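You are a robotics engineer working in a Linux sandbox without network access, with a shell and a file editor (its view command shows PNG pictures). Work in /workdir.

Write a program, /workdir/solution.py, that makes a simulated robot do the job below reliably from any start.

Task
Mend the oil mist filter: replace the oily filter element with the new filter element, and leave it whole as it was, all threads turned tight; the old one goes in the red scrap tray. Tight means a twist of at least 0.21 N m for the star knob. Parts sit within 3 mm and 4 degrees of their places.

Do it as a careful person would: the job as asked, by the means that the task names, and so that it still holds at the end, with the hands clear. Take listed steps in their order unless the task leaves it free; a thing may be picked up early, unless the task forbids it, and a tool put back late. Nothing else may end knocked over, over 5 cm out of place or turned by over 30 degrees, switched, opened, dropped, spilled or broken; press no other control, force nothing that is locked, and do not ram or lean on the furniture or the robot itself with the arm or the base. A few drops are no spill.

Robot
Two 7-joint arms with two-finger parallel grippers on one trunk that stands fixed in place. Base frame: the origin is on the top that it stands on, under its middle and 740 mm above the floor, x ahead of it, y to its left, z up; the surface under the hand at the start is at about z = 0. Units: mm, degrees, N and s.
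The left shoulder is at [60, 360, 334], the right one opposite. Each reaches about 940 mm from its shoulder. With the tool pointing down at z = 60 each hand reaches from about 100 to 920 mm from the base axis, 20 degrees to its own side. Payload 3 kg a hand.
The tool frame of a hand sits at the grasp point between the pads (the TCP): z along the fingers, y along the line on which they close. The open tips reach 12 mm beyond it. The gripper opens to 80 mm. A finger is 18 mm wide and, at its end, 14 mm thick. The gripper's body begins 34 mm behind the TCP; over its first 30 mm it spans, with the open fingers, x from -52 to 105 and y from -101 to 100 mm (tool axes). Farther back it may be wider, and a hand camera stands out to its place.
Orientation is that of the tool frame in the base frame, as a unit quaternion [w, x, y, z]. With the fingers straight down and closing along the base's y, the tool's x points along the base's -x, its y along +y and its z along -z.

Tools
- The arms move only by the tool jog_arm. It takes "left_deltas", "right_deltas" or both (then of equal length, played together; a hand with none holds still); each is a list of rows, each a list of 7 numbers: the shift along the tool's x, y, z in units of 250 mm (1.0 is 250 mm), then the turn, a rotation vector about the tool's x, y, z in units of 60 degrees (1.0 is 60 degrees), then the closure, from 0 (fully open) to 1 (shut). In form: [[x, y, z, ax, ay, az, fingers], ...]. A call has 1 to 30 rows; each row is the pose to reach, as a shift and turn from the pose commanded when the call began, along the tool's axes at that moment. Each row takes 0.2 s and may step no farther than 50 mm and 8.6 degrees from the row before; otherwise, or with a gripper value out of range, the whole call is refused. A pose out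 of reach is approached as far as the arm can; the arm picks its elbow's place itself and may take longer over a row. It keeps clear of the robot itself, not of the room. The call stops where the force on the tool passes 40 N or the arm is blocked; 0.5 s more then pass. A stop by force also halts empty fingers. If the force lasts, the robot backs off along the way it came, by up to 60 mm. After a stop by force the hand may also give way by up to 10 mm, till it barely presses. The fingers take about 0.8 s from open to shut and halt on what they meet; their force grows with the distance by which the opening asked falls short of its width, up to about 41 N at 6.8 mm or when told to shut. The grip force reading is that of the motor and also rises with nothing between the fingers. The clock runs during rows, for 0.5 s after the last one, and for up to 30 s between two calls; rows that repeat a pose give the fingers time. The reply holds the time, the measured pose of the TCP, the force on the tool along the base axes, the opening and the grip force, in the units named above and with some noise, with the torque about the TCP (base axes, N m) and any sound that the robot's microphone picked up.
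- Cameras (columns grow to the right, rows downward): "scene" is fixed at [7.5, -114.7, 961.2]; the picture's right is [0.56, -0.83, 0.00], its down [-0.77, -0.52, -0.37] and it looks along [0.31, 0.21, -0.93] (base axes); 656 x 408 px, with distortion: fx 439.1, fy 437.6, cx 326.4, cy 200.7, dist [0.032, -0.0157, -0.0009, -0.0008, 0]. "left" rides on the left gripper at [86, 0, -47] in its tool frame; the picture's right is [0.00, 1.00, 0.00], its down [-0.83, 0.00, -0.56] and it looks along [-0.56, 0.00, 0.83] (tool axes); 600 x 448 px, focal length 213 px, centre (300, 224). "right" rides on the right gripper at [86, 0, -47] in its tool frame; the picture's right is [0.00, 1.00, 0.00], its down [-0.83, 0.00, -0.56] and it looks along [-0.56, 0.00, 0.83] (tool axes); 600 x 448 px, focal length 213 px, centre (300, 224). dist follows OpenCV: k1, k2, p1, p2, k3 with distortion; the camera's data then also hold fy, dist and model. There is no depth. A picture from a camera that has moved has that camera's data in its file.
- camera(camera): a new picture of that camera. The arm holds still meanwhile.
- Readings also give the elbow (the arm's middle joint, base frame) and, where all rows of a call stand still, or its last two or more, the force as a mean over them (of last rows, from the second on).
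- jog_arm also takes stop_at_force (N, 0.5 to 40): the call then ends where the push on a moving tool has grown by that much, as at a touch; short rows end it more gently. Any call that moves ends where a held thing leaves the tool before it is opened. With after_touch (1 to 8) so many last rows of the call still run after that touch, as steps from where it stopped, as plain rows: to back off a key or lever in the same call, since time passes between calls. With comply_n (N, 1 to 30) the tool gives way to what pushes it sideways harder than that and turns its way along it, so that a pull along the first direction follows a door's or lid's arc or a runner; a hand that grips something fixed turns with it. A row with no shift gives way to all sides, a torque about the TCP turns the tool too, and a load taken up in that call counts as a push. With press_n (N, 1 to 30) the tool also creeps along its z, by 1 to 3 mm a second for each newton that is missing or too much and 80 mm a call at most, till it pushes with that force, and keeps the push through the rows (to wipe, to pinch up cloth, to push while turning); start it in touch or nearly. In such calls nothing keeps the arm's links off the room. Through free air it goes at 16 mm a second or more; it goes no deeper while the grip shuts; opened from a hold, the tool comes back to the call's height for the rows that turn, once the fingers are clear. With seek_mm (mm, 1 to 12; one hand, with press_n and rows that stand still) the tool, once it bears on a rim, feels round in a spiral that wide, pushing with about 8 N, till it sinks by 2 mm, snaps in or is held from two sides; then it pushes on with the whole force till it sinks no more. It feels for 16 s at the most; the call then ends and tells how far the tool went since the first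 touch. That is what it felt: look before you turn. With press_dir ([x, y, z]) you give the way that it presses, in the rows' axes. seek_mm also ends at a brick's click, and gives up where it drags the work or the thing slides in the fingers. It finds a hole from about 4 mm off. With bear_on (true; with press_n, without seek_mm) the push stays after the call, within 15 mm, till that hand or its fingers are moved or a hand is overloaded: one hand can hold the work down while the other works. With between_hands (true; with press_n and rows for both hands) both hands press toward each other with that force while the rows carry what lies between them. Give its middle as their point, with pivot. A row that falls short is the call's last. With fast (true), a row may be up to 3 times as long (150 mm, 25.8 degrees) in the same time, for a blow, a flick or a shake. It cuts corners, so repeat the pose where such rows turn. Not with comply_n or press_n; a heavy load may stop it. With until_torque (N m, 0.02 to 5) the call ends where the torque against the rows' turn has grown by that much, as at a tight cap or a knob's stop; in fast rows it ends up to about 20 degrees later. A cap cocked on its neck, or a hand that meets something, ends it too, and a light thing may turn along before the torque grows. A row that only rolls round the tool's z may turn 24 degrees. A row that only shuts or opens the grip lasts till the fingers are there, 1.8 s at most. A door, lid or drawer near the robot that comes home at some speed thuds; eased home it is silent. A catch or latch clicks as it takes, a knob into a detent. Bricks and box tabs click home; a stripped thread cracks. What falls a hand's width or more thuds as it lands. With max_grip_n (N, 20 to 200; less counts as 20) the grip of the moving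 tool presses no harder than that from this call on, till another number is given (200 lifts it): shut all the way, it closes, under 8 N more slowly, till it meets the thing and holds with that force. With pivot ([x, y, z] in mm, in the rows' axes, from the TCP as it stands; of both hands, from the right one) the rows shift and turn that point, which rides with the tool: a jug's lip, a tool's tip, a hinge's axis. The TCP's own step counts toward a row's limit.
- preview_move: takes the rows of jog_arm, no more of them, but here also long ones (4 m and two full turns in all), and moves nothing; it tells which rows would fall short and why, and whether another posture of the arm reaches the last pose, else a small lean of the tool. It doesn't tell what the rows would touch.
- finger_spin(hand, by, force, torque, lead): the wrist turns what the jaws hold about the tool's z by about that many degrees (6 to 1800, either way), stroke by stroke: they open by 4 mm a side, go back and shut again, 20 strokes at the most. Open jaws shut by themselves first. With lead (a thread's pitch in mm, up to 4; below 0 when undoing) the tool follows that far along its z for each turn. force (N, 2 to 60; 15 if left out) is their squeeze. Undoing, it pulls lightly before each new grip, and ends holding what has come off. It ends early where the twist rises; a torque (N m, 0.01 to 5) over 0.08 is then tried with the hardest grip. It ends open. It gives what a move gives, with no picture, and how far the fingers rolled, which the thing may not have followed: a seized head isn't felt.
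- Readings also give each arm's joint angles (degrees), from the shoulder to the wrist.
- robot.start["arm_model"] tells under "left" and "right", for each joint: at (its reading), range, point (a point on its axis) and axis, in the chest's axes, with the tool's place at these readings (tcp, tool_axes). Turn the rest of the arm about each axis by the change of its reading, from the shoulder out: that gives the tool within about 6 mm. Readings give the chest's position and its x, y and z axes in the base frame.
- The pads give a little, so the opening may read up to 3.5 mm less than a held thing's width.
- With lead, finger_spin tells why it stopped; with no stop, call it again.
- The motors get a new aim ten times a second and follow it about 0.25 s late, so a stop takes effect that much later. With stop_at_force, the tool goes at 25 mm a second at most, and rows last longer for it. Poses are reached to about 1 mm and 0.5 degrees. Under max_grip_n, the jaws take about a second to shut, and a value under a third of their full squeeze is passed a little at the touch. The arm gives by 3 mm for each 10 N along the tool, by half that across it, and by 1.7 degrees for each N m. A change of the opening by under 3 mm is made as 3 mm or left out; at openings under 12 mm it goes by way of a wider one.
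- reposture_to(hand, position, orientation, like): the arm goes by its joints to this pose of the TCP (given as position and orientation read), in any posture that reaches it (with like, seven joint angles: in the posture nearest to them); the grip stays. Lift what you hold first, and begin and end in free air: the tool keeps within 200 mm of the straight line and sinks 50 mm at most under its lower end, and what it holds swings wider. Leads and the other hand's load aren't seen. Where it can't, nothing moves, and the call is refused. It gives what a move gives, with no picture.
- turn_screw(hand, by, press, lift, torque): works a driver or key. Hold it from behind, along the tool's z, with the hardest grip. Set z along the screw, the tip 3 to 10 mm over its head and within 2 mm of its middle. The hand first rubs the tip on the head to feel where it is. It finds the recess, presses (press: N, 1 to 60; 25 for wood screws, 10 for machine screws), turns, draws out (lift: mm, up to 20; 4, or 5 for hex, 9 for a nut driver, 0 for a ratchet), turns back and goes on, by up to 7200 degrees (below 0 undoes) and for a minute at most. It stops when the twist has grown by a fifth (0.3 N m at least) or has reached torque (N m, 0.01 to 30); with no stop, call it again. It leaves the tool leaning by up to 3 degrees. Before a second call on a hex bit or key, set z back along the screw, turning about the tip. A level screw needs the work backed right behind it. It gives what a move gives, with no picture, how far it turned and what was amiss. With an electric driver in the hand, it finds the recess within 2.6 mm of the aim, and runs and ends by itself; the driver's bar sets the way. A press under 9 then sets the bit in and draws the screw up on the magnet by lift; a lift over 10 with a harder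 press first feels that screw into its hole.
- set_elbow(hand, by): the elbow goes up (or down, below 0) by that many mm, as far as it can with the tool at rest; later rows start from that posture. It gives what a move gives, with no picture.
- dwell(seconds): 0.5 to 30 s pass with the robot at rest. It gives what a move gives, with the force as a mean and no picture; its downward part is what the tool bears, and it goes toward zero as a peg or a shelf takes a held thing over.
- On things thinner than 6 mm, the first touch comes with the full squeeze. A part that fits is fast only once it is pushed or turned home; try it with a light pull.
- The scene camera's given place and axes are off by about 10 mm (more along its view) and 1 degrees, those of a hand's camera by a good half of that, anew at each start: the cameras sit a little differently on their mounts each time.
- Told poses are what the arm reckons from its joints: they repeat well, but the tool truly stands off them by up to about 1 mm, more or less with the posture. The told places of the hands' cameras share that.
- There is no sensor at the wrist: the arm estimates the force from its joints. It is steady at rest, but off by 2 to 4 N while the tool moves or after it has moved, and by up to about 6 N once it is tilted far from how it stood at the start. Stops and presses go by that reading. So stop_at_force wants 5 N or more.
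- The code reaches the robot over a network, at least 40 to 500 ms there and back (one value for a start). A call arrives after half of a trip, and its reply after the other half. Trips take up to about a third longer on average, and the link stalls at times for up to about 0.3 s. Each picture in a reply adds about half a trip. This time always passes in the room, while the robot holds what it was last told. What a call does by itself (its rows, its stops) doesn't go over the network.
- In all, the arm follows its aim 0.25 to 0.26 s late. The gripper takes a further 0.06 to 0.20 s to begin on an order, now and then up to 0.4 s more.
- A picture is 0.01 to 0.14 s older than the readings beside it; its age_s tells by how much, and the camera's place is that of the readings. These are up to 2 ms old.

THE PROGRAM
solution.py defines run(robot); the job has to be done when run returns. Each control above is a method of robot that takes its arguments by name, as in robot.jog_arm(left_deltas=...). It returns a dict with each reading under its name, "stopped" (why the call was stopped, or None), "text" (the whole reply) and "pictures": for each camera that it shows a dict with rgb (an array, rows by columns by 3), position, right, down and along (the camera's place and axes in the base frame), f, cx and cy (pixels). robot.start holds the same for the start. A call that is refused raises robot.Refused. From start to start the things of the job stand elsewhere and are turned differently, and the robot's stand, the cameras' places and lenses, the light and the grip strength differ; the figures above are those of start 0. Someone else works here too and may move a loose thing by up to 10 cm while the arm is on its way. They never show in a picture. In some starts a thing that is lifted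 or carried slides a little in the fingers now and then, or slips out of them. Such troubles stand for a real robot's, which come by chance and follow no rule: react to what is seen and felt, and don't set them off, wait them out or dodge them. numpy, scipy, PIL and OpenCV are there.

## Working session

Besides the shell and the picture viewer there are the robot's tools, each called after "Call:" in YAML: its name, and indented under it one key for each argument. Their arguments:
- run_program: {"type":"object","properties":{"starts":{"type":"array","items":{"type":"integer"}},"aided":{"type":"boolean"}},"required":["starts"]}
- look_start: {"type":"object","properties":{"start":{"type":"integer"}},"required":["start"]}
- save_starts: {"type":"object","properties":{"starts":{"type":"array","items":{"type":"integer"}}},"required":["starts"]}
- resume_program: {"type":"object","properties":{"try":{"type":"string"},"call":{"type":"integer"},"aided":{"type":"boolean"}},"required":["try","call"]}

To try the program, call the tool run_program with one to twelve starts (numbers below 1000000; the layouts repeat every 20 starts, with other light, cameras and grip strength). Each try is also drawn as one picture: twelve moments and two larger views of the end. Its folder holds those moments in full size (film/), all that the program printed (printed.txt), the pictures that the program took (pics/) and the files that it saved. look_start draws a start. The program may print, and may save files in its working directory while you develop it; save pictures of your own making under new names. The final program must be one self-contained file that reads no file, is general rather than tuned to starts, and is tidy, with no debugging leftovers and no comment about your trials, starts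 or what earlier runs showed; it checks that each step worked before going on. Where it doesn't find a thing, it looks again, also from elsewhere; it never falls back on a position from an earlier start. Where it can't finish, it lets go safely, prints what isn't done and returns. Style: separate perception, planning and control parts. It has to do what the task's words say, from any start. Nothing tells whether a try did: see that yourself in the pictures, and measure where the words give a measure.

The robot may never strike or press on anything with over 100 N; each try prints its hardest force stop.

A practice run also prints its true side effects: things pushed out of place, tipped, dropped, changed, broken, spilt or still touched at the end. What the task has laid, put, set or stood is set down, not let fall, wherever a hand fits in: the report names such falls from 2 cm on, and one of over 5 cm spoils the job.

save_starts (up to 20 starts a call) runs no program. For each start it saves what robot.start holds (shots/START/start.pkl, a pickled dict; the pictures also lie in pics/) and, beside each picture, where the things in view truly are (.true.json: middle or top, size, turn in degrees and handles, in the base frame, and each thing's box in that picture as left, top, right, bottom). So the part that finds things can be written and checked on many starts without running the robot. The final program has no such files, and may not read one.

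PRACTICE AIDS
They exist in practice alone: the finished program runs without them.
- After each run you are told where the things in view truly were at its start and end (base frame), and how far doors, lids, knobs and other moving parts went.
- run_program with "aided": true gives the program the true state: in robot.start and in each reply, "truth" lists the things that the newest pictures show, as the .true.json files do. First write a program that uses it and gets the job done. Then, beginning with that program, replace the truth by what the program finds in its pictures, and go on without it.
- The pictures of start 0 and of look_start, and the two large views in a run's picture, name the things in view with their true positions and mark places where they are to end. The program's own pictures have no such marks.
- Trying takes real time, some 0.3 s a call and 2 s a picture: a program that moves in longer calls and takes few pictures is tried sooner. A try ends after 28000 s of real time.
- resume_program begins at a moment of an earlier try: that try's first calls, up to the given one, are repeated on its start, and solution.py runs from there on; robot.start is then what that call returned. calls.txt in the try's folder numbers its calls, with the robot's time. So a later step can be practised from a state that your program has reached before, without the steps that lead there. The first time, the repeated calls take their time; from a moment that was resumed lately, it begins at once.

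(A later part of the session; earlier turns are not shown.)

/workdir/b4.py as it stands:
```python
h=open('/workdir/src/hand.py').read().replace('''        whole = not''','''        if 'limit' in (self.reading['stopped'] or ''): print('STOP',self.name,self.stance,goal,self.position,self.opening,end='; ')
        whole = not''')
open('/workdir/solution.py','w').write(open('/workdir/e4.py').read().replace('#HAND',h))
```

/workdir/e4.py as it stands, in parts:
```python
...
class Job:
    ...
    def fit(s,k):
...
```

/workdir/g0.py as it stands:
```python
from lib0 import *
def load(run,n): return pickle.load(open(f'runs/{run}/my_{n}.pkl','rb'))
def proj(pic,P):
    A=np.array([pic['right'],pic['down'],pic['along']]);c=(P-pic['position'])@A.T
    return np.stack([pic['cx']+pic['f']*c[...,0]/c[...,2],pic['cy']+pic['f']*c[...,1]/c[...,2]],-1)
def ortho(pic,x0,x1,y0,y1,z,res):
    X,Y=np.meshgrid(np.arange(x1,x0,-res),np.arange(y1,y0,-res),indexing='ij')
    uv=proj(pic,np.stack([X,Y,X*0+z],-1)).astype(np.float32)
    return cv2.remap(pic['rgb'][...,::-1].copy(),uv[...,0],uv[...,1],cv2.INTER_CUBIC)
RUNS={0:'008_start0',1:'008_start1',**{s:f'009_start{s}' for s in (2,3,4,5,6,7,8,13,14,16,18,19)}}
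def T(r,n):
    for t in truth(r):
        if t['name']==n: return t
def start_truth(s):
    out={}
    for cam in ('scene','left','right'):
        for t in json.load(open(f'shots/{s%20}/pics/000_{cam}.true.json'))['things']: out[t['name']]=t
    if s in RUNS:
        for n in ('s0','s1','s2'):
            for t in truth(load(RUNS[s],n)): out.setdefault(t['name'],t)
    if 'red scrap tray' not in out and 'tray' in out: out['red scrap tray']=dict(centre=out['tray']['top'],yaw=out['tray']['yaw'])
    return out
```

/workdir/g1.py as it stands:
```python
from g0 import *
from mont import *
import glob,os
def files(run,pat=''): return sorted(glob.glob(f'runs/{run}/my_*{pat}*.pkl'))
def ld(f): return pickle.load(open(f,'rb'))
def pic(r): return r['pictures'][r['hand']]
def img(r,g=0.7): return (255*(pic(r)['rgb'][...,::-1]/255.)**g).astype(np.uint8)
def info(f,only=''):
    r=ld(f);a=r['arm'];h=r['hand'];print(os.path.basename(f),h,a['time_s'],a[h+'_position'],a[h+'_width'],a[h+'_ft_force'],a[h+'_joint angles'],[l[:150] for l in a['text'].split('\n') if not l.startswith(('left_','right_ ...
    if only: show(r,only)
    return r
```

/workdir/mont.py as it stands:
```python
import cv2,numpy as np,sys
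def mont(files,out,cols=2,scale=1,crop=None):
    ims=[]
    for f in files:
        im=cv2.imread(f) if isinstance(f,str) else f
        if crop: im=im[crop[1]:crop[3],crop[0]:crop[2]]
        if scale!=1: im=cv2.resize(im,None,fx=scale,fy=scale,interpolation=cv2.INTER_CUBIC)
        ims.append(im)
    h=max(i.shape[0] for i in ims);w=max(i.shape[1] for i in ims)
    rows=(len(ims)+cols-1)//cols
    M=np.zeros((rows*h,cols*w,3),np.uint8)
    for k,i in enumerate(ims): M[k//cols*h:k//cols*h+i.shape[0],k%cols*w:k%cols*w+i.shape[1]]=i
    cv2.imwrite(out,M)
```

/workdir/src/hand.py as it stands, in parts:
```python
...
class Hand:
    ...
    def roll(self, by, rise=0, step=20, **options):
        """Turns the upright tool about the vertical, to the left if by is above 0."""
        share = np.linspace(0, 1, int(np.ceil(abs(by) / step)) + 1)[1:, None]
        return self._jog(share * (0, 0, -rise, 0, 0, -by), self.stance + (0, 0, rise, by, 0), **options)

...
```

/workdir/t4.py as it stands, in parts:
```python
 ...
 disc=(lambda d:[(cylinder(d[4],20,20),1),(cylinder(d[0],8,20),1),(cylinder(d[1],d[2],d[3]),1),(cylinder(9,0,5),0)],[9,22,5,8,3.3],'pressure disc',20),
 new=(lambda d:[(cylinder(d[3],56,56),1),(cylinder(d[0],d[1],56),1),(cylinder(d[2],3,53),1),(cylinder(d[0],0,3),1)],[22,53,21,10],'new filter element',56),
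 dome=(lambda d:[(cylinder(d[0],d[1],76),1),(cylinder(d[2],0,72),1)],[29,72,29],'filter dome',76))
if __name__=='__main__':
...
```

View /workdir/v/a.png

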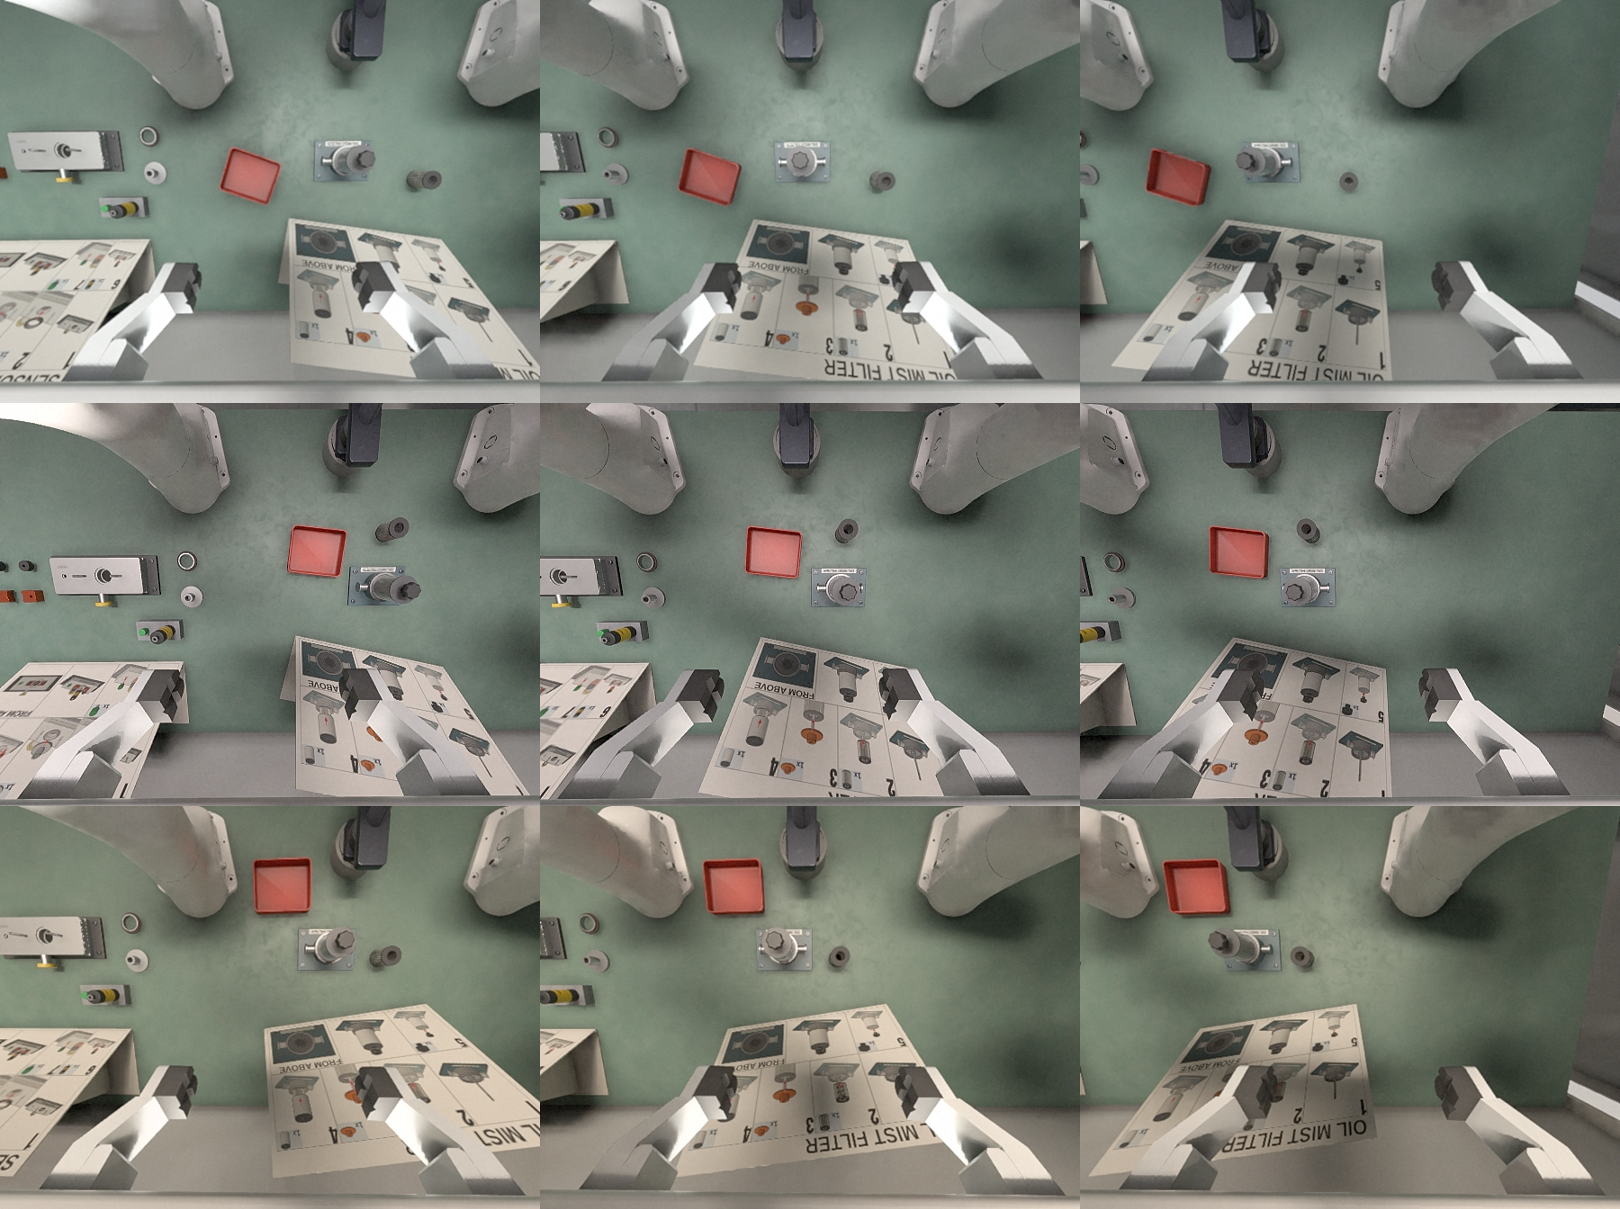

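```bash
cd /workdir
python - <<'E'
from g1 import *
I=[]
for run,names in (('020_start17',('knob_near','knob_lift','disc_near','disc_lift')),('020_start17',('new_near','new_lift','dome_near','dome_lift')),('020_start17',('old_over','old_down','disc_on','new_on'))):
    for n in names:
        I.append(img(ld(files(run,n)[-1]))[40:420,130:470])
mont(I,'v/a.png',4,1.15)
r=ld(files('020_start17','new_on')[0]);p=pic(r);print({k:v for k,v in p.items() if k!='rgb'});print(r['arm']['right_orientation'],r['arm']['right_position'])
E
```

```text
{'position': array([265.8, -23.4, 212.4]), 'right': array([-0.85,  0.52,  0.  ]), 'down': array([0.43, 0.71, 0.56]), 'along': array([ 0.29,  0.48, -0.83]), 'f': 213.2, 'cx': 300.0, 'cy': 224.0, 'age_s': 0.024}
[-0.001, -0.49, 0.872, 0.0] [310.1, 50.0, 164.8]
```

View /workdir/v/a.png

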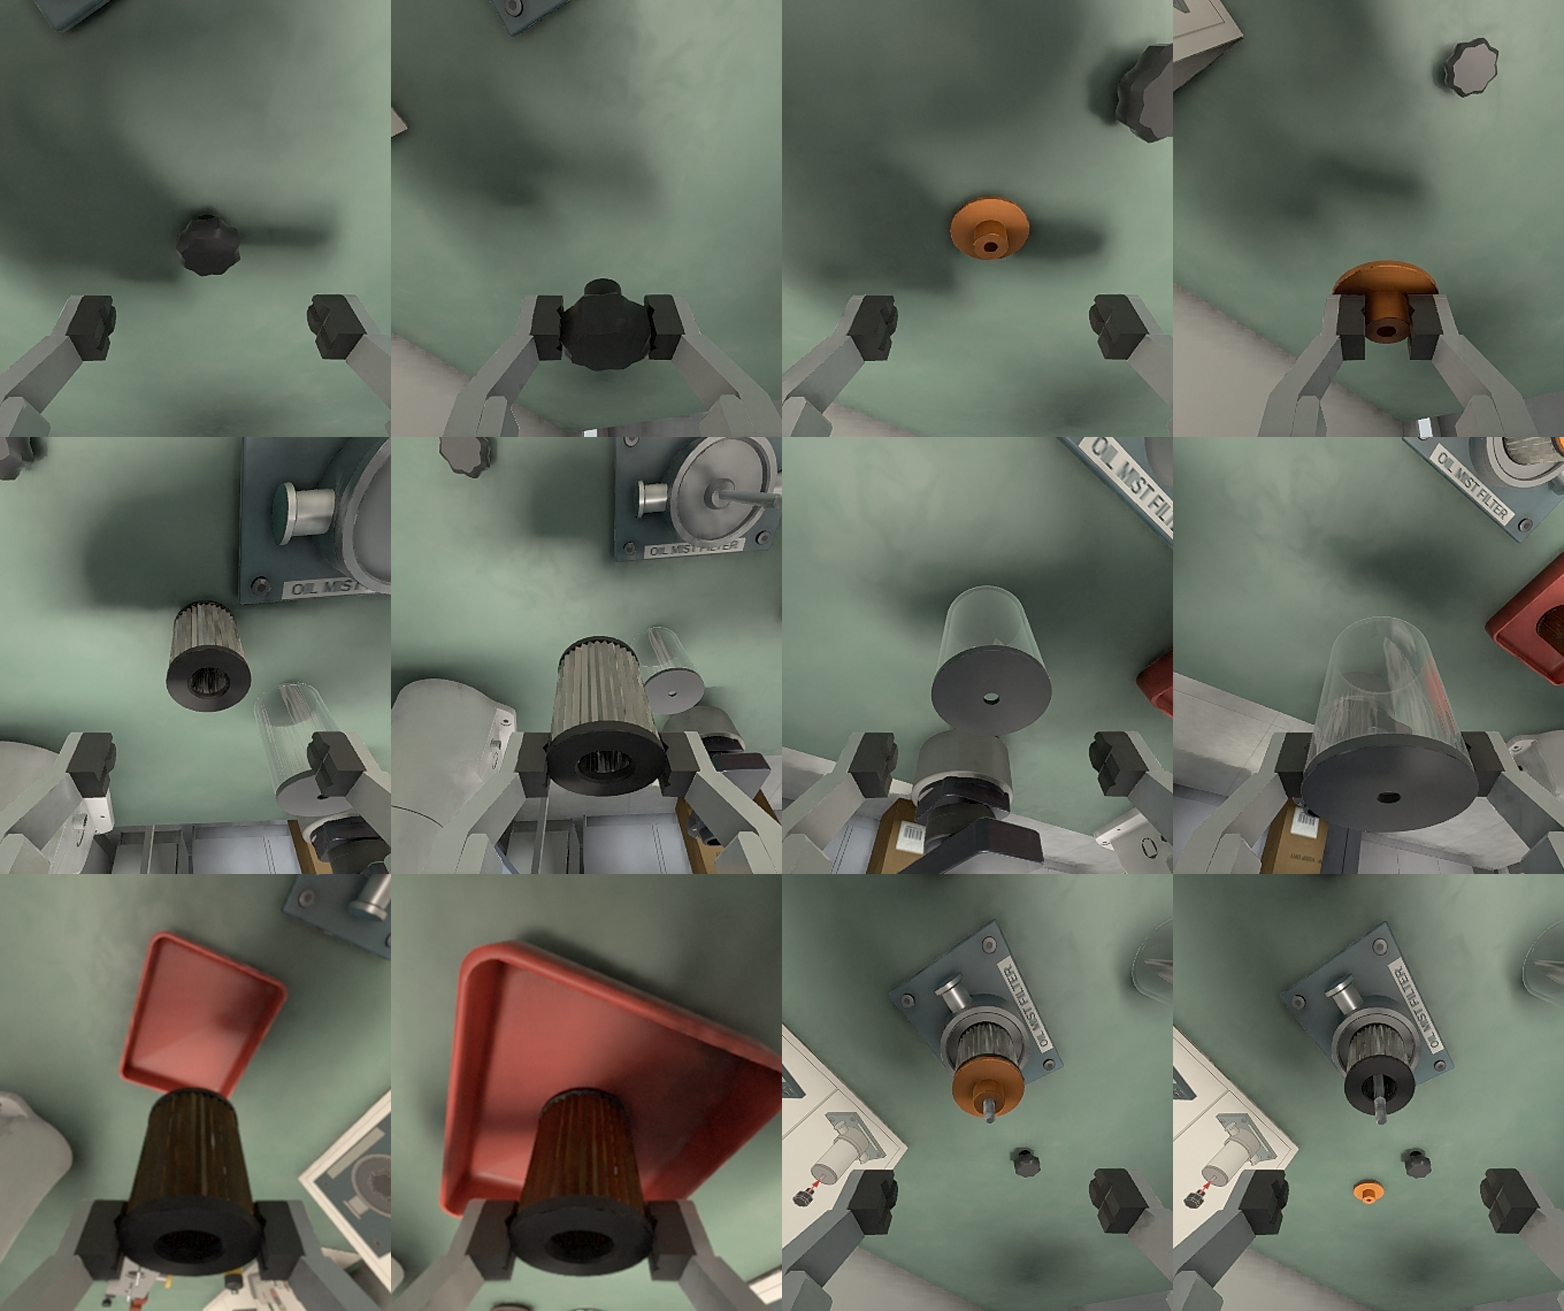

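```bash
cd /workdir && mv src/hand.py old_hand.py && sed -i 's#src/hand.py#old_hand.py#' b4.py && cat > src/a_geometry.py <<'E'
"""Mends the oil mist filter: swaps its element, builds it up again and tightens the star knob.

Perception fits outline models to the pictures of the hand cameras, planning keeps the hand
clear of a height map of the table, and control checks each step by sight and by touch.
Units are mm, degrees, N and N m; a stance is a tool pose as (x, y, z, yaw, pitch).
"""
from dataclasses import dataclass
from functools import cached_property
from itertools import product

import cv2
import numpy as np
from scipy import ndimage
from scipy.spatial.transform import Rotation


# ---------------------------------------------------------------------------------- geometry

def frame(position=(0, 0, 0), axes=np.eye(3)):
    matrix = np.eye(4)
    matrix[:3, :3], matrix[:3, 3] = axes, position
    return matrix


def inverse(pose):
    return frame(-pose[:3, 3] @ pose[:3, :3], pose[:3, :3].T)


def moved(pose, points):
    return np.asarray(points, float) @ pose[:3, :3].T + pose[:3, 3]


def turned(yaw, tilt=0.0):
    """Axes that are tilted about y and then turned about the vertical."""
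    angles = np.stack(np.broadcast_arrays(yaw, tilt), -1)
    return Rotation.from_euler("ZY", angles, degrees=True).as_matrix()


def nudge(change):
    """The pose for a small shift and rotation vector."""
    return frame(change[:3], Rotation.from_rotvec(change[3:], degrees=True).as_matrix())


def bearing(vector):
    return np.degrees(np.arctan2(vector[..., 1], vector[..., 0]))


def wrapped(angle, about=0.0):
    return about + (angle - about + 180) % 360 - 180


def distance(one, other):
    """The level distance between points."""
    return np.linalg.norm(np.asarray(one)[..., :2] - np.asarray(other)[..., :2], axis=-1)


def lattice(*axes):
    return np.array(list(product(*axes)), float)


def steps(reach, step):
    """Evenly spaced values from -reach to reach."""
    return np.arange(-(reach // step), reach // step + 1) * float(step)


def cylinder(radius, low, high):
    angle = np.linspace(0, 2 * np.pi, 48, endpoint=False)
    return np.array([(radius * np.cos(a), radius * np.sin(a), z) for z in {low, high} for a in angle])


def tool_pose(stance):
    """At yaw 0 the camera is on the robot's side of the hand; a pitch above 0 lifts that side."""
    stance = np.asarray(stance, float)
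    pose = np.zeros(stance.shape[:-1] + (4, 4))
    pose[..., :3, :3] = turned(stance[..., 3], stance[..., 4] + 180)
    pose[..., :3, 3], pose[..., 3, 3] = stance[..., :3], 1
    return pose


def stance_of(pose, near_yaw):
    yaw = wrapped(bearing(pose[:3, 1]) - 90, near_yaw)
    along = pose[:3, 2] @ turned(yaw)
    return np.array([*pose[:3, 3], yaw, np.degrees(np.arctan2(-along[0], -along[2]))])


def line(start, goal, step, turn=7.5):
    """The stances after start that lead straight to goal."""
    way = np.asarray(goal, float) - start
    count = max(np.linalg.norm(way[:3]) / step, np.linalg.norm(way[3:]) / turn, 1)
    return np.linspace(start, goal, int(np.ceil(count)) + 1)[1:]
E
cat > src/b_models.py <<'E'


# ------------------------------------------------------------------------------------ models

@dataclass(eq=False)
class Thing:
    """Convex solids over a foot at z = 0, each with the weight that its outline has in a fit."""
    name: str
    radius: float
    height: float
    solids: list
    pose: np.ndarray = None

    @property
    def foot(self):
        return self.pose[:3, 3]

    @property
    def middle(self):
        return self.at(self.height / 2)

    @property
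    def tilt(self):
        return np.degrees(np.arccos(np.clip(self.pose[2, 2], -1, 1)))

    @cached_property
    def corners(self):
        return np.vstack([corners for corners, _ in self.solids])

    def at(self, height):
        return moved(self.pose, (0, 0, height))

    def resting(self, place, yaw=0.0, tilt=0.0):
        """The pose with the middle over place and the lowest point as high as place."""
        axes = turned(yaw, tilt)
        offset = (*axes[:2, 2] * self.height / 2, (self.corners @ axes[2]).min())
        return frame(np.subtract(place, offset), axes)


@dataclass(eq=False)
class Part(Thing):
    """A round part that goes on the filter's rod."""
    seat: float = 0.0          # height of its foot in the whole filter
    grip: tuple = ()           # height over its foot and width where it is taken upright
    waists: tuple = ()         # the same for the places where it can be taken once fallen
    fallen_tilts: tuple = ()   # the tilts at which it can come to rest
    squeeze: float = 200.0


def filter_base():
    return Thing("filter", 55, 39, [
        (cylinder(35, 9, 39), 0), (lattice((-13, 13), (-57, 57), (10, 33)), 0),
        (lattice((-48.5, -36.7), (-44.4, 44.4), (9,)), 1), (lattice((-49, 49), (-69, 69), (0, 9)), 1)])


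def whole_filter():
    return Thing("filter", 55, 135, [
        (cylinder(17.5, 121, 135), 0), (cylinder(8, 110, 121), 0),
        (cylinder(28.8, 106, 110), 1), (cylinder(28.5, 39, 106), 0), *filter_base().solids])


def scrap_tray():
    rounded = [cylinder(8, 0, 28) + (x, y, 0) for x, y in lattice((-57, 57), (-47, 47))]
    return Thing("scrap tray", 55, 28, [(np.vstack(rounded), 1)])


def star_knob():
    head = np.vstack([cylinder(15.7, 13, 23.7), cylinder(14, 26, 26)])
    return Part("star knob", 16.5, 26, [(head, 1), (cylinder(7.4, 0, 13), 1)],
                seat=109, grip=(19, 31.5), waists=((19, 31.5),), fallen_tilts=(57, 90, 180))


def filter_dome():
    return Part("dome", 29.3, 76, [(cylinder(28.8, 72.2, 76), 1), (cylinder(29.3, 0, 72.2), 0.6)],
                seat=34, grip=(66, 57.5), waists=((62, 57.5), (38, 57.5), (14, 57.5)),
                fallen_tilts=(90, 180), squeeze=20)


def pressure_disc():
    return Part("pressure disc", 22.3, 20, [
        (cylinder(3.25, 20, 20), 1), (cylinder(8.9, 7.7, 20), 1),
        (cylinder(22.3, 5, 7.7), 1), (cylinder(9.5, 0, 5), 0.5)],
        seat=85, grip=(21, 16.5), waists=((6.4, 44),), fallen_tilts=(21, 139, 180))


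def filter_element(name):
    return Part(name, 22, 56, [
        (cylinder(10.5, 56, 56), 1), (cylinder(10.5, 0, 0), 1), (cylinder(22, 52.4, 56), 1),
        (cylinder(21.6, 3.6, 52.4), 1), (cylinder(22, 0, 3.6), 1)],
        seat=34, grip=(56, 43), waists=((44, 43), (28, 43)), fallen_tilts=(90,))


def hand_boxes(opening):
    """The hand as ranges along the tool's axes: both fingers, then body, camera and wrist."""
    half = opening / 2
    fingers = [((-10, 10), (side * half, side * (half + width)), heights)
               for side in (-1, 1) for width, heights in ((15, (-12, 12)), (27, (-34, -12)))]
    return fingers + [((-35, 35), (-101, 101), (-45, -34)), ((-52, 35), (-101, 101), (-100, -45)),
                      ((35, 105), (-30, 30), (-80, -50)), ((-60, 60), (-60, 60), (-220, -100))]


ROD_TOP = 120.5
THREAD_START = 115.6
THREAD_PITCH = 1.0
TRAY_FLOOR = 4.0
E
cat > src/c_perception.py <<'E'


# -------------------------------------------------------------------------------- perception

CELL = 4.0
TABLE = np.stack(np.meshgrid(np.arange(-60, 680, CELL), np.arange(-560, 560, CELL), indexing="ij"), -1)


def at_height(places, height):
    return np.concatenate([places, np.full(places.shape[:-1] + (1,), float(height))], -1)


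def sample(image, pixels):
    flat = pixels.reshape(-1, pixels.shape[-2], 2).astype(np.float32)
    values = cv2.remap(image, flat, None, cv2.INTER_LINEAR, borderMode=cv2.BORDER_REPLICATE)
    return values.reshape(pixels.shape[:-1] + image.shape[2:])


def picture_pose(picture):
    axes = np.array([picture["right"], picture["down"], picture["along"]]).T
    return frame(picture["position"], Rotation.from_matrix(axes).as_matrix())


class Camera:
    """A hand camera, with its place in the tool frame as told and as calibrated."""

    def __init__(self, picture, tool):
        self.told = self.mount = inverse(tool) @ picture_pose(picture)
        self.focal, self.centre = picture["f"], np.array([picture["cx"], picture["cy"]])

    def pixels(self, points):
        return self.centre + self.focal * points[..., :2] / np.maximum(points[..., 2:], 5)


class View:
    """A picture of a hand camera and the maps that are drawn from it."""

    def __init__(self, camera, picture, opening):
        self.camera, self.opening = camera, opening
        self.tool = picture_pose(picture) @ inverse(camera.told)
        self.smooth = cv2.GaussianBlur(picture["rgb"].astype(np.float32), (0, 0), 0.9)

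    @property
    def pose(self):
        return self.tool @ self.camera.mount

    def project(self, points):
        return self.camera.pixels(moved(inverse(self.pose), points))

    @cached_property
    def bands(self):
        """Brightness and two hues, scaled so that the grain is alike in light and shade."""
        red, green, blue = np.moveaxis(np.sqrt(self.smooth + 10), -1, 0)
        return np.dstack([(red + green + blue) / 3, 2.5 * (green - (red + blue) / 2), blue - red])

    @cached_property
    def grain(self):
        """The edge direction at each pixel as a vector of twice its angle, 1 long at a clear edge."""
        down, right = np.gradient(self.bands, axis=(0, 1))
        across, along, mixed = (right * right).sum(-1), (down * down).sum(-1), (right * down).sum(-1)
        return np.dstack([across - along, 2 * mixed]) / (across + along + 0.012)[..., None]

    @cached_property
    def rough_grain(self):
        return cv2.GaussianBlur(self.grain, (0, 0), 1.2)

    @cached_property
    def hues(self):
        """Greenness and blueness, each as a difference from that of the table."""
        red, green, blue = np.moveaxis(np.log(self.smooth + 4), -1, 0)
        greenness, blueness = green - (red + blue) / 2, blue - red
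        table = greenness > np.percentile(greenness, 60)
        return greenness - np.median(greenness[table]), blueness - np.median(blueness[table])

    @cached_property
    def foreign(self):
        """Near 1 where a pixel does not have the table's colour."""
        greenness, blueness = self.hues
        return np.clip(np.maximum((-greenness - 0.05) / 0.05, (abs(blueness) - 0.15) / 0.1), 0, 1)

    @cached_property
    def red(self):
        return np.clip((-self.hues[0] - 0.25) / 0.15, 0, 1)

    def open_sight(self, solids, margin=2):
        """1 at the pixels where neither the hand nor one of the solids is."""
        mask = np.zeros(self.smooth.shape[:2], np.uint8)
        mask[4:-4, 4:-4] = 1
        hand = [moved(self.tool, lattice(*ranges)) for ranges in hand_boxes(self.opening)[:5]]
        for corners in [*hand, *solids]:
            cv2.fillConvexPoly(mask, cv2.convexHull(np.rint(self.project(corners)).astype(np.int32)), 0)
        return cv2.erode(mask, np.ones((2 * margin + 1,) * 2, np.uint8)).astype(np.float32)

    def sight_of(self, point, others):
        """The pixels at which nothing known stands between the camera and the point."""
        eye = self.pose[:3, 3]
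        return self.open_sight([corners for corners in solids_of(others) if corners[:, 2].max() > point[2]
                                and np.linalg.norm(corners.mean(0) - eye) < np.linalg.norm(point - eye)])


def solids_of(things):
    return [moved(thing.pose, corners) for thing in things for corners, _ in thing.solids]


def inside(pixels, hull, margin):
    side = np.roll(hull, -1, 0) - hull
    normal = np.c_[side[:, 1], -side[:, 0]] / (np.linalg.norm(side, axis=1, keepdims=True) + 1e-9)
    return (pixels @ normal.T - (hull * normal).sum(1)).max(-1) < margin


class Outline:
    """The points of a thing that should show as edges in a view, with their normals there."""

    def __init__(self, view, thing, pose, sight, spacing=2.5):
        eye = moved(inverse(pose), view.pose[:3, 3])[2]
        nearest_first = sorted(thing.solids, key=lambda solid: (
            max(solid[0][:, 2].min() - eye, eye - solid[0][:, 2].max()), np.ptp(solid[0][:, 2])))
        hulls, rows = [], []
        for corners, weight in nearest_first:
            pixels = view.project(moved(pose, corners))
            ring = cv2.convexHull(pixels.astype(np.float32), returnPoints=False).ravel()
            hull, corners = pixels[ring], corners[ring]
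            side = np.roll(hull, -1, 0) - hull
            length = np.linalg.norm(side, axis=1) + 1e-9
            ends = np.cumsum(length)
            along = np.arange(spacing / 2, ends[-1], max(spacing, ends[-1] / 300))
            k = np.searchsorted(ends, along)
            share = 1 - ((ends[k] - along) / length[k])[:, None]
            shown = np.full(len(k), weight > 0)
            for cover in hulls:
                shown &= ~inside(hull[k] + share * side[k], cover, 1.5)
            points = corners[k] + share * (np.roll(corners, -1, 0) - corners)[k]
            rows.append(np.c_[points, side[k, ::-1] * (1, -1) / length[k, None], np.full(len(k), weight)][shown])
            hulls.append(hull)
        rows = np.vstack([np.zeros((1, 6)), *rows])
        self.view, self.points, self.normal = view, rows[:, :3], rows[:, 3:5]
        self.pixels = view.project(moved(pose, self.points))
        self.whole = rows[:, 5]
        self.weight = self.whole * sample(sight, self.pixels)

    def agreement(self, grain, pixels):
        """From -1 to 1: how well the picture's edges at the pixels run along the outline."""
        x, y = self.normal.T
        return (sample(grain, pixels) * np.c_[x * x - y * y, 2 * x * y]).sum(-1)

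    def nearest_edges(self, reach):
        """For each point the pixel of the best edge along its normal, and how clear that edge is."""
        offsets = steps(reach + 0.5, 0.5)
        pixels = self.pixels + offsets[:, None, None] * self.normal
        tangent = self.normal[:, ::-1] * (1, -1)
        step = sum(side * sample(self.view.bands, pixels + 0.7 * side * self.normal + along * tangent)
                   for side in (-1, 1) for along in (-1.2, 0, 1.2)) / 3
        contrast = np.linalg.norm(step, axis=-1)
        before, peak, after, offsets = contrast[:-2], contrast[1:-1], contrast[2:], offsets[1:-1]
        peaks = np.where((peak >= before) & (peak > after), peak, 0)
        best = (peaks * np.exp(-0.5 * (offsets[:, None] / reach) ** 2)).argmax(0), np.arange(len(self.points))
        fine = 0.25 * (after - before)[best] / np.maximum((2 * peak - before - after)[best], 1e-6)
        offset = offsets[best[0]] + np.clip(fine, -0.25, 0.25)
        return self.pixels + offset[:, None] * self.normal, np.clip((peaks[best] - 0.1) / 0.2, 0, 1)


@dataclass
class Fit:
    pose: np.ndarray
    support: float    # mean agreement of the outline with the pictures: about 0 by chance
    evidence: float   # the agreement beyond a doubtful one, summed over the outline


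def refine(views, thing, start, spread, others=(), basis=np.eye(3), mount_spread=(0,) * 6,
           reaches=(3, 2.5, 2, 1.5)):
    """Fits a pose to the edges in views of one camera, and with mount_spread that camera's mount.

    The spreads tell how far each shift and turn may be off, for the thing along the basis axes.
    """
    camera, first_mount = views[0].camera, views[0].camera.mount
    pivot = frame(moved(start, (0, 0, thing.height / 2)), basis)
    spread = np.array([*spread, *mount_spread], float)
    free = np.eye(12)[spread > 0]
    firmness = spread[spread > 0] ** -2

    def placed(state):
        change = state @ free
        return pivot @ nudge(change[:6]) @ inverse(pivot) @ start, first_mount @ nudge(change[6:])

    def outlines_at(state):
        pose, camera.mount = placed(state)
        return [Outline(view, thing, pose, view.sight_of(pivot[:3, 3], others)) for view in views]

    def across(outlines, state):
        pose, mount = placed(state)
        return np.concatenate([
            (camera.pixels(moved(inverse(o.view.tool @ mount) @ pose, o.points)) * o.normal).sum(1) for o in outlines])

    state = np.zeros(len(free))
    for reach in reaches:
        outlines = outlines_at(state)
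        edges = [outline.nearest_edges(reach) for outline in outlines]
        trust = np.concatenate([o.weight * clear for o, (_, clear) in zip(outlines, edges)])
        now = across(outlines, state)
        miss = np.concatenate([(o.normal * pixels).sum(1) for o, (pixels, _) in zip(outlines, edges)]) - now
        slope = np.stack([across(outlines, state + small) - now for small in 0.02 * np.eye(len(state))], 1) / 0.02
        step = np.zeros(len(state))
        for scale in reach * np.array([4, 1, 0.5, 0.3, 0.3, 0.3]):
            weight = trust / (1 + ((miss - slope @ step) / scale) ** 2)
            step = np.linalg.solve(slope.T @ (slope * weight[:, None]) + np.diag(firmness),
                                   slope.T @ (weight * miss) - firmness * state)
        state += step
    outlines = outlines_at(state)
    agreed = sum(o.agreement(o.view.grain, o.pixels) @ o.weight for o in outlines)
    length = sum(o.weight.sum() for o in outlines)
    return Fit(placed(state)[0], agreed / (length + 10), agreed - 0.3 * length)


def locate(views, thing, poses, shifts, spread, others=(), basis=np.eye(3), keep=1):
    """Tries each pose at each shift along the basis axes and refines the best few."""
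    shifts = shifts @ basis.T
    middle = (0, 0, thing.height / 2)
    sights = [view.sight_of(moved(poses[0], middle), others) for view in views]
    ranked = []
    for pose in poses:
        score, centre = 0, moved(pose, middle)
        for view, sight in zip(views, sights):
            outline = Outline(view, thing, pose, sight, spacing=4)
            pixels = outline.pixels + (view.project(centre + shifts) - view.project(centre))[:, None]
            score += (sample(sight, pixels) * (outline.agreement(view.rough_grain, pixels) - 0.2)) @ outline.whole
        ranked.append((score.max(), frame(shifts[score.argmax()]) @ pose))
    ranked.sort(key=lambda entry: -entry[0])
    fits = [refine(views, thing, pose, spread, others, basis) for _, pose in ranked[:keep]]
    return max(fits, key=lambda fit: fit.evidence)


def table_map(views, colour, known, height=0.0):
    """For each table cell the least of a colour over the views that see it, or -1 if none does."""
    least = np.full(TABLE.shape[:2], 2.0)
    for view in views:
        pixels = view.project(at_height(TABLE, height))
        seen = sample(view.open_sight(solids_of(known)), pixels) > 0.5
        least = np.minimum(least, np.where(seen, sample(getattr(view, colour), pixels), 2))
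    return np.where(least > 1, -1, least)


def blobs(marks, radius, count):
    """The places where a patch of about that radius stands out most from what is around it."""
    core, halo = (ndimage.gaussian_filter(marks, share * radius / CELL) for share in (0.6, 1.5))
    score = core - 1.3 * halo
    peaks = (score == ndimage.maximum_filter(score, int(2 * radius / CELL))) & (score > 0.05)
    return TABLE[peaks][np.argsort(-score[peaks])][:count]
E
cat > p0.py <<'E'
import glob,os,pickle,time,json,sys
exec(''.join(open(f).read() for f in sorted(glob.glob('src/[a-c]_*.py'))))
from mont import mont
from g0 import start_truth
np.set_printoptions(precision=1,suppress=True,linewidth=220)
def files(run,pat=''): return sorted(glob.glob(f'runs/{run}/my_*{pat}*.pkl'))
def ld(f): return pickle.load(open(f,'rb'))
def pose_of(a,h):
    w,x,y,z=a[h+'_orientation'];return frame(a[h+'_position'],Rotation.from_quat([x,y,z,w]).as_matrix())
def camera(run,h='right'):
    st=ld(f'shots/{int(run.split("start")[1])%20}/start.pkl');return Camera(st['pictures'][h],pose_of(st,h))
def V(cam,f):
    r=ld(f);v=View(cam,r['pictures'][r['hand']],r['arm'][r['hand']+'_width']);v.r=r;v.f=f;return v
def T(v,n):
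    for t in v.r['truth']:
        if t['name']==n and 'centre' in t: return t
def show(v,thing,pose,others=(),half=70,sc=2):
    im=(255*(v.r['pictures'][v.r['hand']]['rgb'][...,::-1]/255.)**0.7).astype(np.uint8)
    mid=moved(pose,(0,0,thing.height/2));c=np.clip(v.project(mid).astype(int),half,[600-half,448-half])-half
    im=cv2.resize(im[c[1]:c[1]+2*half,c[0]:c[0]+2*half],None,fx=sc,fy=sc,interpolation=cv2.INTER_CUBIC)
    o=Outline(v,thing,pose,v.sight_of(mid,others));a=o.agreement(v.grain,o.pixels)
    for p,w,g in zip(o.pixels,o.weight,a):
        q=((p-c+0.5)*sc-0.5).round().astype(int)
        if w>0.2 and 0<=q.min() and q.max()<im.shape[0]: im[q[1],q[0]]=(0,255,255) if g>0.3 else (0,0,255)
    return im
R2=[os.path.basename(r) for r in sorted(glob.glob('runs/019_*')+glob.glob('runs/020_*'))]
R3=[os.path.basename(r) for r in sorted(glob.glob('runs/021_*'))]
E
cat > p1.py <<'E'
from p0 import *
I=[];CAL={}
for run in R2+R3:
    t0=time.time();cam=camera(run);vs=[V(cam,f) for f in files(run,'_s[012]')];tr=start_truth(int(run.split('start')[1])%20)
    tray=scrap_tray();F=whole_filter();new=filter_element('new')
    p=blobs(table_map(vs,'red',[],14).clip(0),55,1)[0]
    ft=locate(vs,tray,[tray.resting((*p,0),y) for y in range(0,180,6)],lattice(steps(18,3),steps(18,3),steps(16,8)),(5,5,5,0,0,5));tray.pose=ft.pose
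    m=table_map(vs,'foreign',[tray],5);ps=blobs(m.clip(0),55,3)
    fs=[locate(vs,F,[F.resting((*p,0),y) for y in range(0,360,10)],lattice(steps(24,3),steps(24,3),steps(16,8)),(5,5,5,0,0,5),[tray],keep=2) for p in ps]
    ff=max(fs,key=lambda f:f.evidence);F.pose=ff.pose
    c=np.array(tr['filter dome']['centre'][:2]+[0])
    print(run,'filter',F.foot-c,round(bearing(F.pose[:3,0])),[(round(f.support,2),round(f.evidence)) for f in fs],'tray',round(ft.support,2),end=' ')
    cs=[V(cam,f) for f in files(run,'_c[0-4]')[:5]]
    F.pose[2,3]=0
    for use,re in ((vs+cs[:1],(6,5,4,3)),(vs+cs,(6,5,4,3,2,2,1.5))):
        fc=refine(use,F,F.pose,(10,10,0,0,0,5),mount_spread=(6,6,8,1,1,1),reaches=re);F.pose=fc.pose
    mo=inverse(cam.told)@cam.mount
    print('cal',F.foot[:2]-c[:2],round(fc.support,2),mo[:3,3],end=' ')
    ft=locate(vs,tray,[frame((0,0,-tray.foot[2]))@tray.pose],lattice(steps(18,3),steps(18,3),[0]),(5,5,0,0,0,5),[F]);tray.pose=ft.pose
    m=table_map(vs,'foreign',[tray,F],15);ps=blobs(m.clip(0),22,6)
    fs=[locate(vs,new,[new.resting((*p,0))],lattice(steps(24,3),steps(24,3),[0]),(5,5,0,0,0,0),[tray,F]) for p in ps]
    fn=max(fs,key=lambda f:f.evidence);new.pose=fn.pose
    tt=[T(v,'new filter element') for v in vs if T(v,'new filter element')];t2=[T(v,'red scrap tray') for v in vs if T(v,'red scrap tray')]
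    print('new',new.foot[:2]-tt[0]['centre'][:2],sorted([round(f.support,2) for f in fs])[::-1][:3],'tray',tray.foot[:2]-t2[0]['centre'][:2],round(wrapped(2*(bearing(tray.pose[:3,0])-t2[0]['yaw']))/2,1),round(ft.support,2),round(time.time()-t0,1))
    CAL[run]=cam.mount,F.pose,tray.pose,new.pose
    I.append(cv2.resize(np.uint8(127+127*table_map(vs,'foreign',[],0))[::-1,::-1],None,fx=1.3,fy=1.3)[...,None].repeat(3,2))
pickle.dump(CAL,open('cal3.pkl','wb'));mont(I,'v/a.png',4)
E
python p1.py 2>&1 | sed 's/np.float64//g'
```

```text
019_start1 filter [-2.9 -2.2 -5. ] 0 [((0.73), 165), ((0.37), 20), ((0.28), -4)] tray 0.88 cal [-0.4  0.1] 0.81 [ 1.4  3.4 -5.4] new [ 0.3 -0.5] [(0.81), (0.33), (0.31)] tray [-0.8  1.8] -0.3 0.91 3.3
019_start18 filter [-3.   5.4  1.8] -1 [((0.7), 146), ((0.3), 3), ((0.22), -9)] tray 0.91 cal [0.1 0.2] 0.79 [-1.7  5.5  1.5] Traceback (most recent call last):
  File "/workdir/p1.py", line 24, in <module>
    print('new',new.foot[:2]-tt[0]['centre'][:2],sorted([round(f.support,2) for f in fs])[::-1][:3],'tray',tray.foot[:2]-t2[0]['centre'][:2],round(wrapped(2*(bearing(tray.pose[:3,0])-t2[0]['yaw']))/2,1),round(ft.support,2),round(time.time()-t0,1))
                                                                                                                         ~~^^^
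IndexError: list index out of range
```

```bash
cd /workdir && sed -i "s/t2=\[T(v,'red scrap tray') for v in vs if T(v,'red scrap tray')\]/t2=[T(v,'red scrap tray') for v in vs if T(v,'red scrap tray')]+[tr.get('red scrap tray')]/" p1.py && python p1.py 2>&1 | sed 's/np.float64//g; s/[()]//g'
```

```text
019_start1 filter [-2.9 -2.2 -5. ] 0 [0.73, 165, 0.37, 20, 0.28, -4] tray 0.88 cal [-0.4  0.1] 0.81 [ 1.4  3.4 -5.4] new [ 0.3 -0.5] [0.81, 0.33, 0.31] tray [-0.8  1.8] -0.3 0.91 3.3
019_start18 filter [-3.   5.4  1.8] -1 [0.7, 146, 0.3, 3, 0.22, -9] tray 0.91 cal [0.1 0.2] 0.79 [-1.7  5.5  1.5] new [ 0.2 -1.2] [0.81, 0.24, 0.24] tray [ 3.3 -0.6] 0.3 0.91 3.2
019_start5 filter [-5.2 -2.2 -4. ] 0 [0.74, 170, 0.3, 3, 0.28, -3] tray 0.92 cal [0.1 0.3] 0.84 [-2.6  9.  -5.7] new [-0.1 -0. ] [0.83, 0.31, 0.26] tray [-0.4  2.8] 1.0 0.9 3.1
019_start6 filter [ 1.  -4.   0.5] 0 [0.69, 156, 0.28, -4, 0.59, 70] tray 0.92 cal [-1.8 -1.7] 0.55 [-2.7 -1.   0.2] new [-2.  -2.5] [0.79, 0.4, 0.28] tray [-0.5 -0.5] -0.6 0.92 3.1
020_start10 filter [ 9.6 -1.7 -3.8] -1 [0.73, 157, 0.56, 57, 0.21, -32] tray 0.91 cal [ 0.2 -4.7] 0.52 [-5.  -4.4 -4.3] new [ 0.4 -6.4] [0.79, 0.43, 0.24] tray [ 0.5 -2.5] -0.7 0.91 3.2
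020_start11 filter [-5.8 -2.1  5.9] 0 [0.76, 176, 0.31, 5, 0.57, 58] tray 0.92 cal [-0.5  0.4] 0.81 [0.9 2.6 4.4] new [-0.4 -0.3] [0.84, 0.39, 0.24] tray [-1.1  0.9] 0.1 0.92 3.1
020_start12 filter [-6.8 -6.4 -6.5] 0 [0.68, 145, 0.27, -5, 0.38, 22] tray 0.91 cal [-2.9 -4. ] 0.5 [-0.7  2.8 -8.6] new [-1.9 -5.8] [0.78, 0.37, 0.25] tray [-2.  -3.2] -0.8 0.9 3.0
020_start13 filter [ -4.6 -10.8  -4.7] 0 [0.73, 169, 0.38, 24, 0.59, 69] tray 0.92 cal [-4. -8.] 0.53 [-1.4 -2.2 -5.9] new [-4.1 -7.8] [0.83, 0.4, 0.26] tray [-3.  -7.6] -0.3 0.93 3.1
020_start14 filter [  4.2  -2.8 -15.1] 0 [0.29, 1, 0.71, 153, 0.13, -19] tray 0.91 cal [-0.2  0.2] 0.79 [  0.9  -4.  -16.9] new [ 0.4 -0.6] [0.81, 0.25, 0.18] tray [-1.8  0.3] -0.8 0.91 3.1
020_start15 filter [-3.   5.6  0. ] 0 [0.28, -4, 0.75, 179, 0.57, 72] tray 0.93 cal [-0.   0.5] 0.82 [-0.8  0.6 -0.8] new [ 0.  -0.1] [0.75, 0.41, 0.24] tray [0.6 0.9] -0.6 0.93 3.1
020_start16 filter [0.9 9.8 4.7] 0 [0.26, -12, 0.71, 154, 0.27, -7] tray 0.92 cal [-0.3  0.4] 0.8 [-3.2 -3.2  3.4] new [0.1 0.1] [0.7, 0.34, 0.29] tray [ 0.6 -0.5] -0.7 0.93 3.1
020_start17 filter [-3.3  3.4  1.1] 0 [0.76, 178, 0.25, -14, 0.58, 60] tray 0.93 cal [0.1 0.2] 0.83 [-7.3 -0.6 -2.5] new [-0.2 -0.4] [0.81, 0.4, 0.24] tray [1.3 0. ] 0.4 0.94 3.2
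020_start3 filter [-6.5  1.4 -0.2] 0 [0.7, 150, 0.3, 2, 0.4, 29] tray 0.91 cal [ 0.8 -4.1] 0.54 [-7.4  3.1 -0.1] new [ 0.1 -4.8] [0.77, 0.39, 0.29] tray [ 0.  -1.1] -0.3 0.91 3.1
020_start4 filter [5.1 3.4 4.2] 0 [0.77, 173, 0.29, -2, 0.38, 22] tray 0.92 cal [ 0.2 -0.7] 0.83 [-2.  -4.4  1.1] new [-0.1 -1.8] [0.8, 0.37, 0.27] tray [-0.4 -1.8] 0.3 0.92 3.1
020_start8 filter [-1.7 -1.4  1.7] 1 [0.75, 170, 0.33, 10, 0.2, -16] tray 0.92 cal [0.5 0.3] 0.81 [-0.  -0.6  1.6] new [ 0.8 -0.1] [0.76, 0.38, 0.29] tray [-0.4  0.4] -0.4 0.92 3.2
020_start9 filter [-2.9 -6.7  2.2] 1 [0.74, 175, 0.27, -10, 0.52, 55] tray 0.93 cal [-0.6  0.4] 0.8 [4.1 1.7 0.5] new [-0.9 -1.3] [0.82, 0.38, 0.27] tray [ 1.1 -0.5] 0.3 0.93 3.1
021_start20 filter [2.  0.4 7.9] 0 [0.72, 162, 0.3, 4, 0.49, 35] tray 0.91 cal [-0.2  0.2] 0.81 [-4.3 -2.8  6.9] new [-0.1  0.1] [0.74, 0.32, 0.29] tray [0.3 0.4] 0.6 0.92 2.8
021_start22 filter [-2.6  0.3 -0.6] 0 [0.67, 144, 0.27, -10, 0.52, 48] tray 0.9 cal [0.1 0.3] 0.78 [ 0.1  2.  -0.8] new [0.4 0.9] [0.73, 0.36, 0.24] tray [0.3 0.3] -0.2 0.91 2.8
021_start23 filter [-1.1  5.1  3.4] 0 [0.67, 140, 0.26, -9, 0.4, 27] tray 0.9 cal [0.2 0.2] 0.75 [-1.2  2.2  2.1] new [ 0.2 -1.8] [0.73, 0.36, 0.28] tray [ 1.7 -0. ] -0.3 0.9 3.2
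021_start24 filter [-3.4 -5.  -2.1] 0 [0.76, 175, 0.27, -8, 0.37, 20] tray 0.92 cal [-0.1  0.1] 0.81 [ 6.8 -0.2 -4.5] new [ 0.7 -1.5] [0.79, 0.41, 0.26] tray [-0.6 -0. ] -0.2 0.92 3.1
021_start27 filter [-6.6  2.8  5.3] 0 [0.71, 158, 0.24, -12, 0.52, 48] tray 0.93 cal [-0.8  0.3] 0.75 [-2.7  2.9  3.7] new [-1.7 -0.6] [0.7, 0.35, 0.24] tray [-0.  -1.4] -0.2 0.93 3.3
021_start29 filter [-11.3  -3.2  -0.6] 0 [0.71, 166, 0.32, 8, 0.53, 59] tray 0.92 cal [-0.6  0.2] 0.8 [ 2.1  8.1 -0.7] new [-0.6 -0.9] [0.84, 0.36, 0.23] tray [1.8 0.1] -0.1 0.93 3.2
021_start31 filter [-6.5  1.9 -6.4] 0 [0.74, 166, 0.33, 10, 0.54, 52] tray 0.92 cal [-1.   0.6] 0.81 [-0.2  2.3 -8.3] new [-0.6 -0.8] [0.83, 0.41, 0.22] tray [-1.3  0.2] 0.2 0.93 3.0
021_start35 filter [-6.9 -0.3  0.3] 0 [0.33, 11, 0.72, 169, 0.54, 62] tray 0.93 cal [-0.9  0.6] 0.79 [2.4 3.  0.9] new [-1.1  0. ] [0.76, 0.4, 0.21] tray [ 0.8 -0.2] -0.5 0.94 3.1
```

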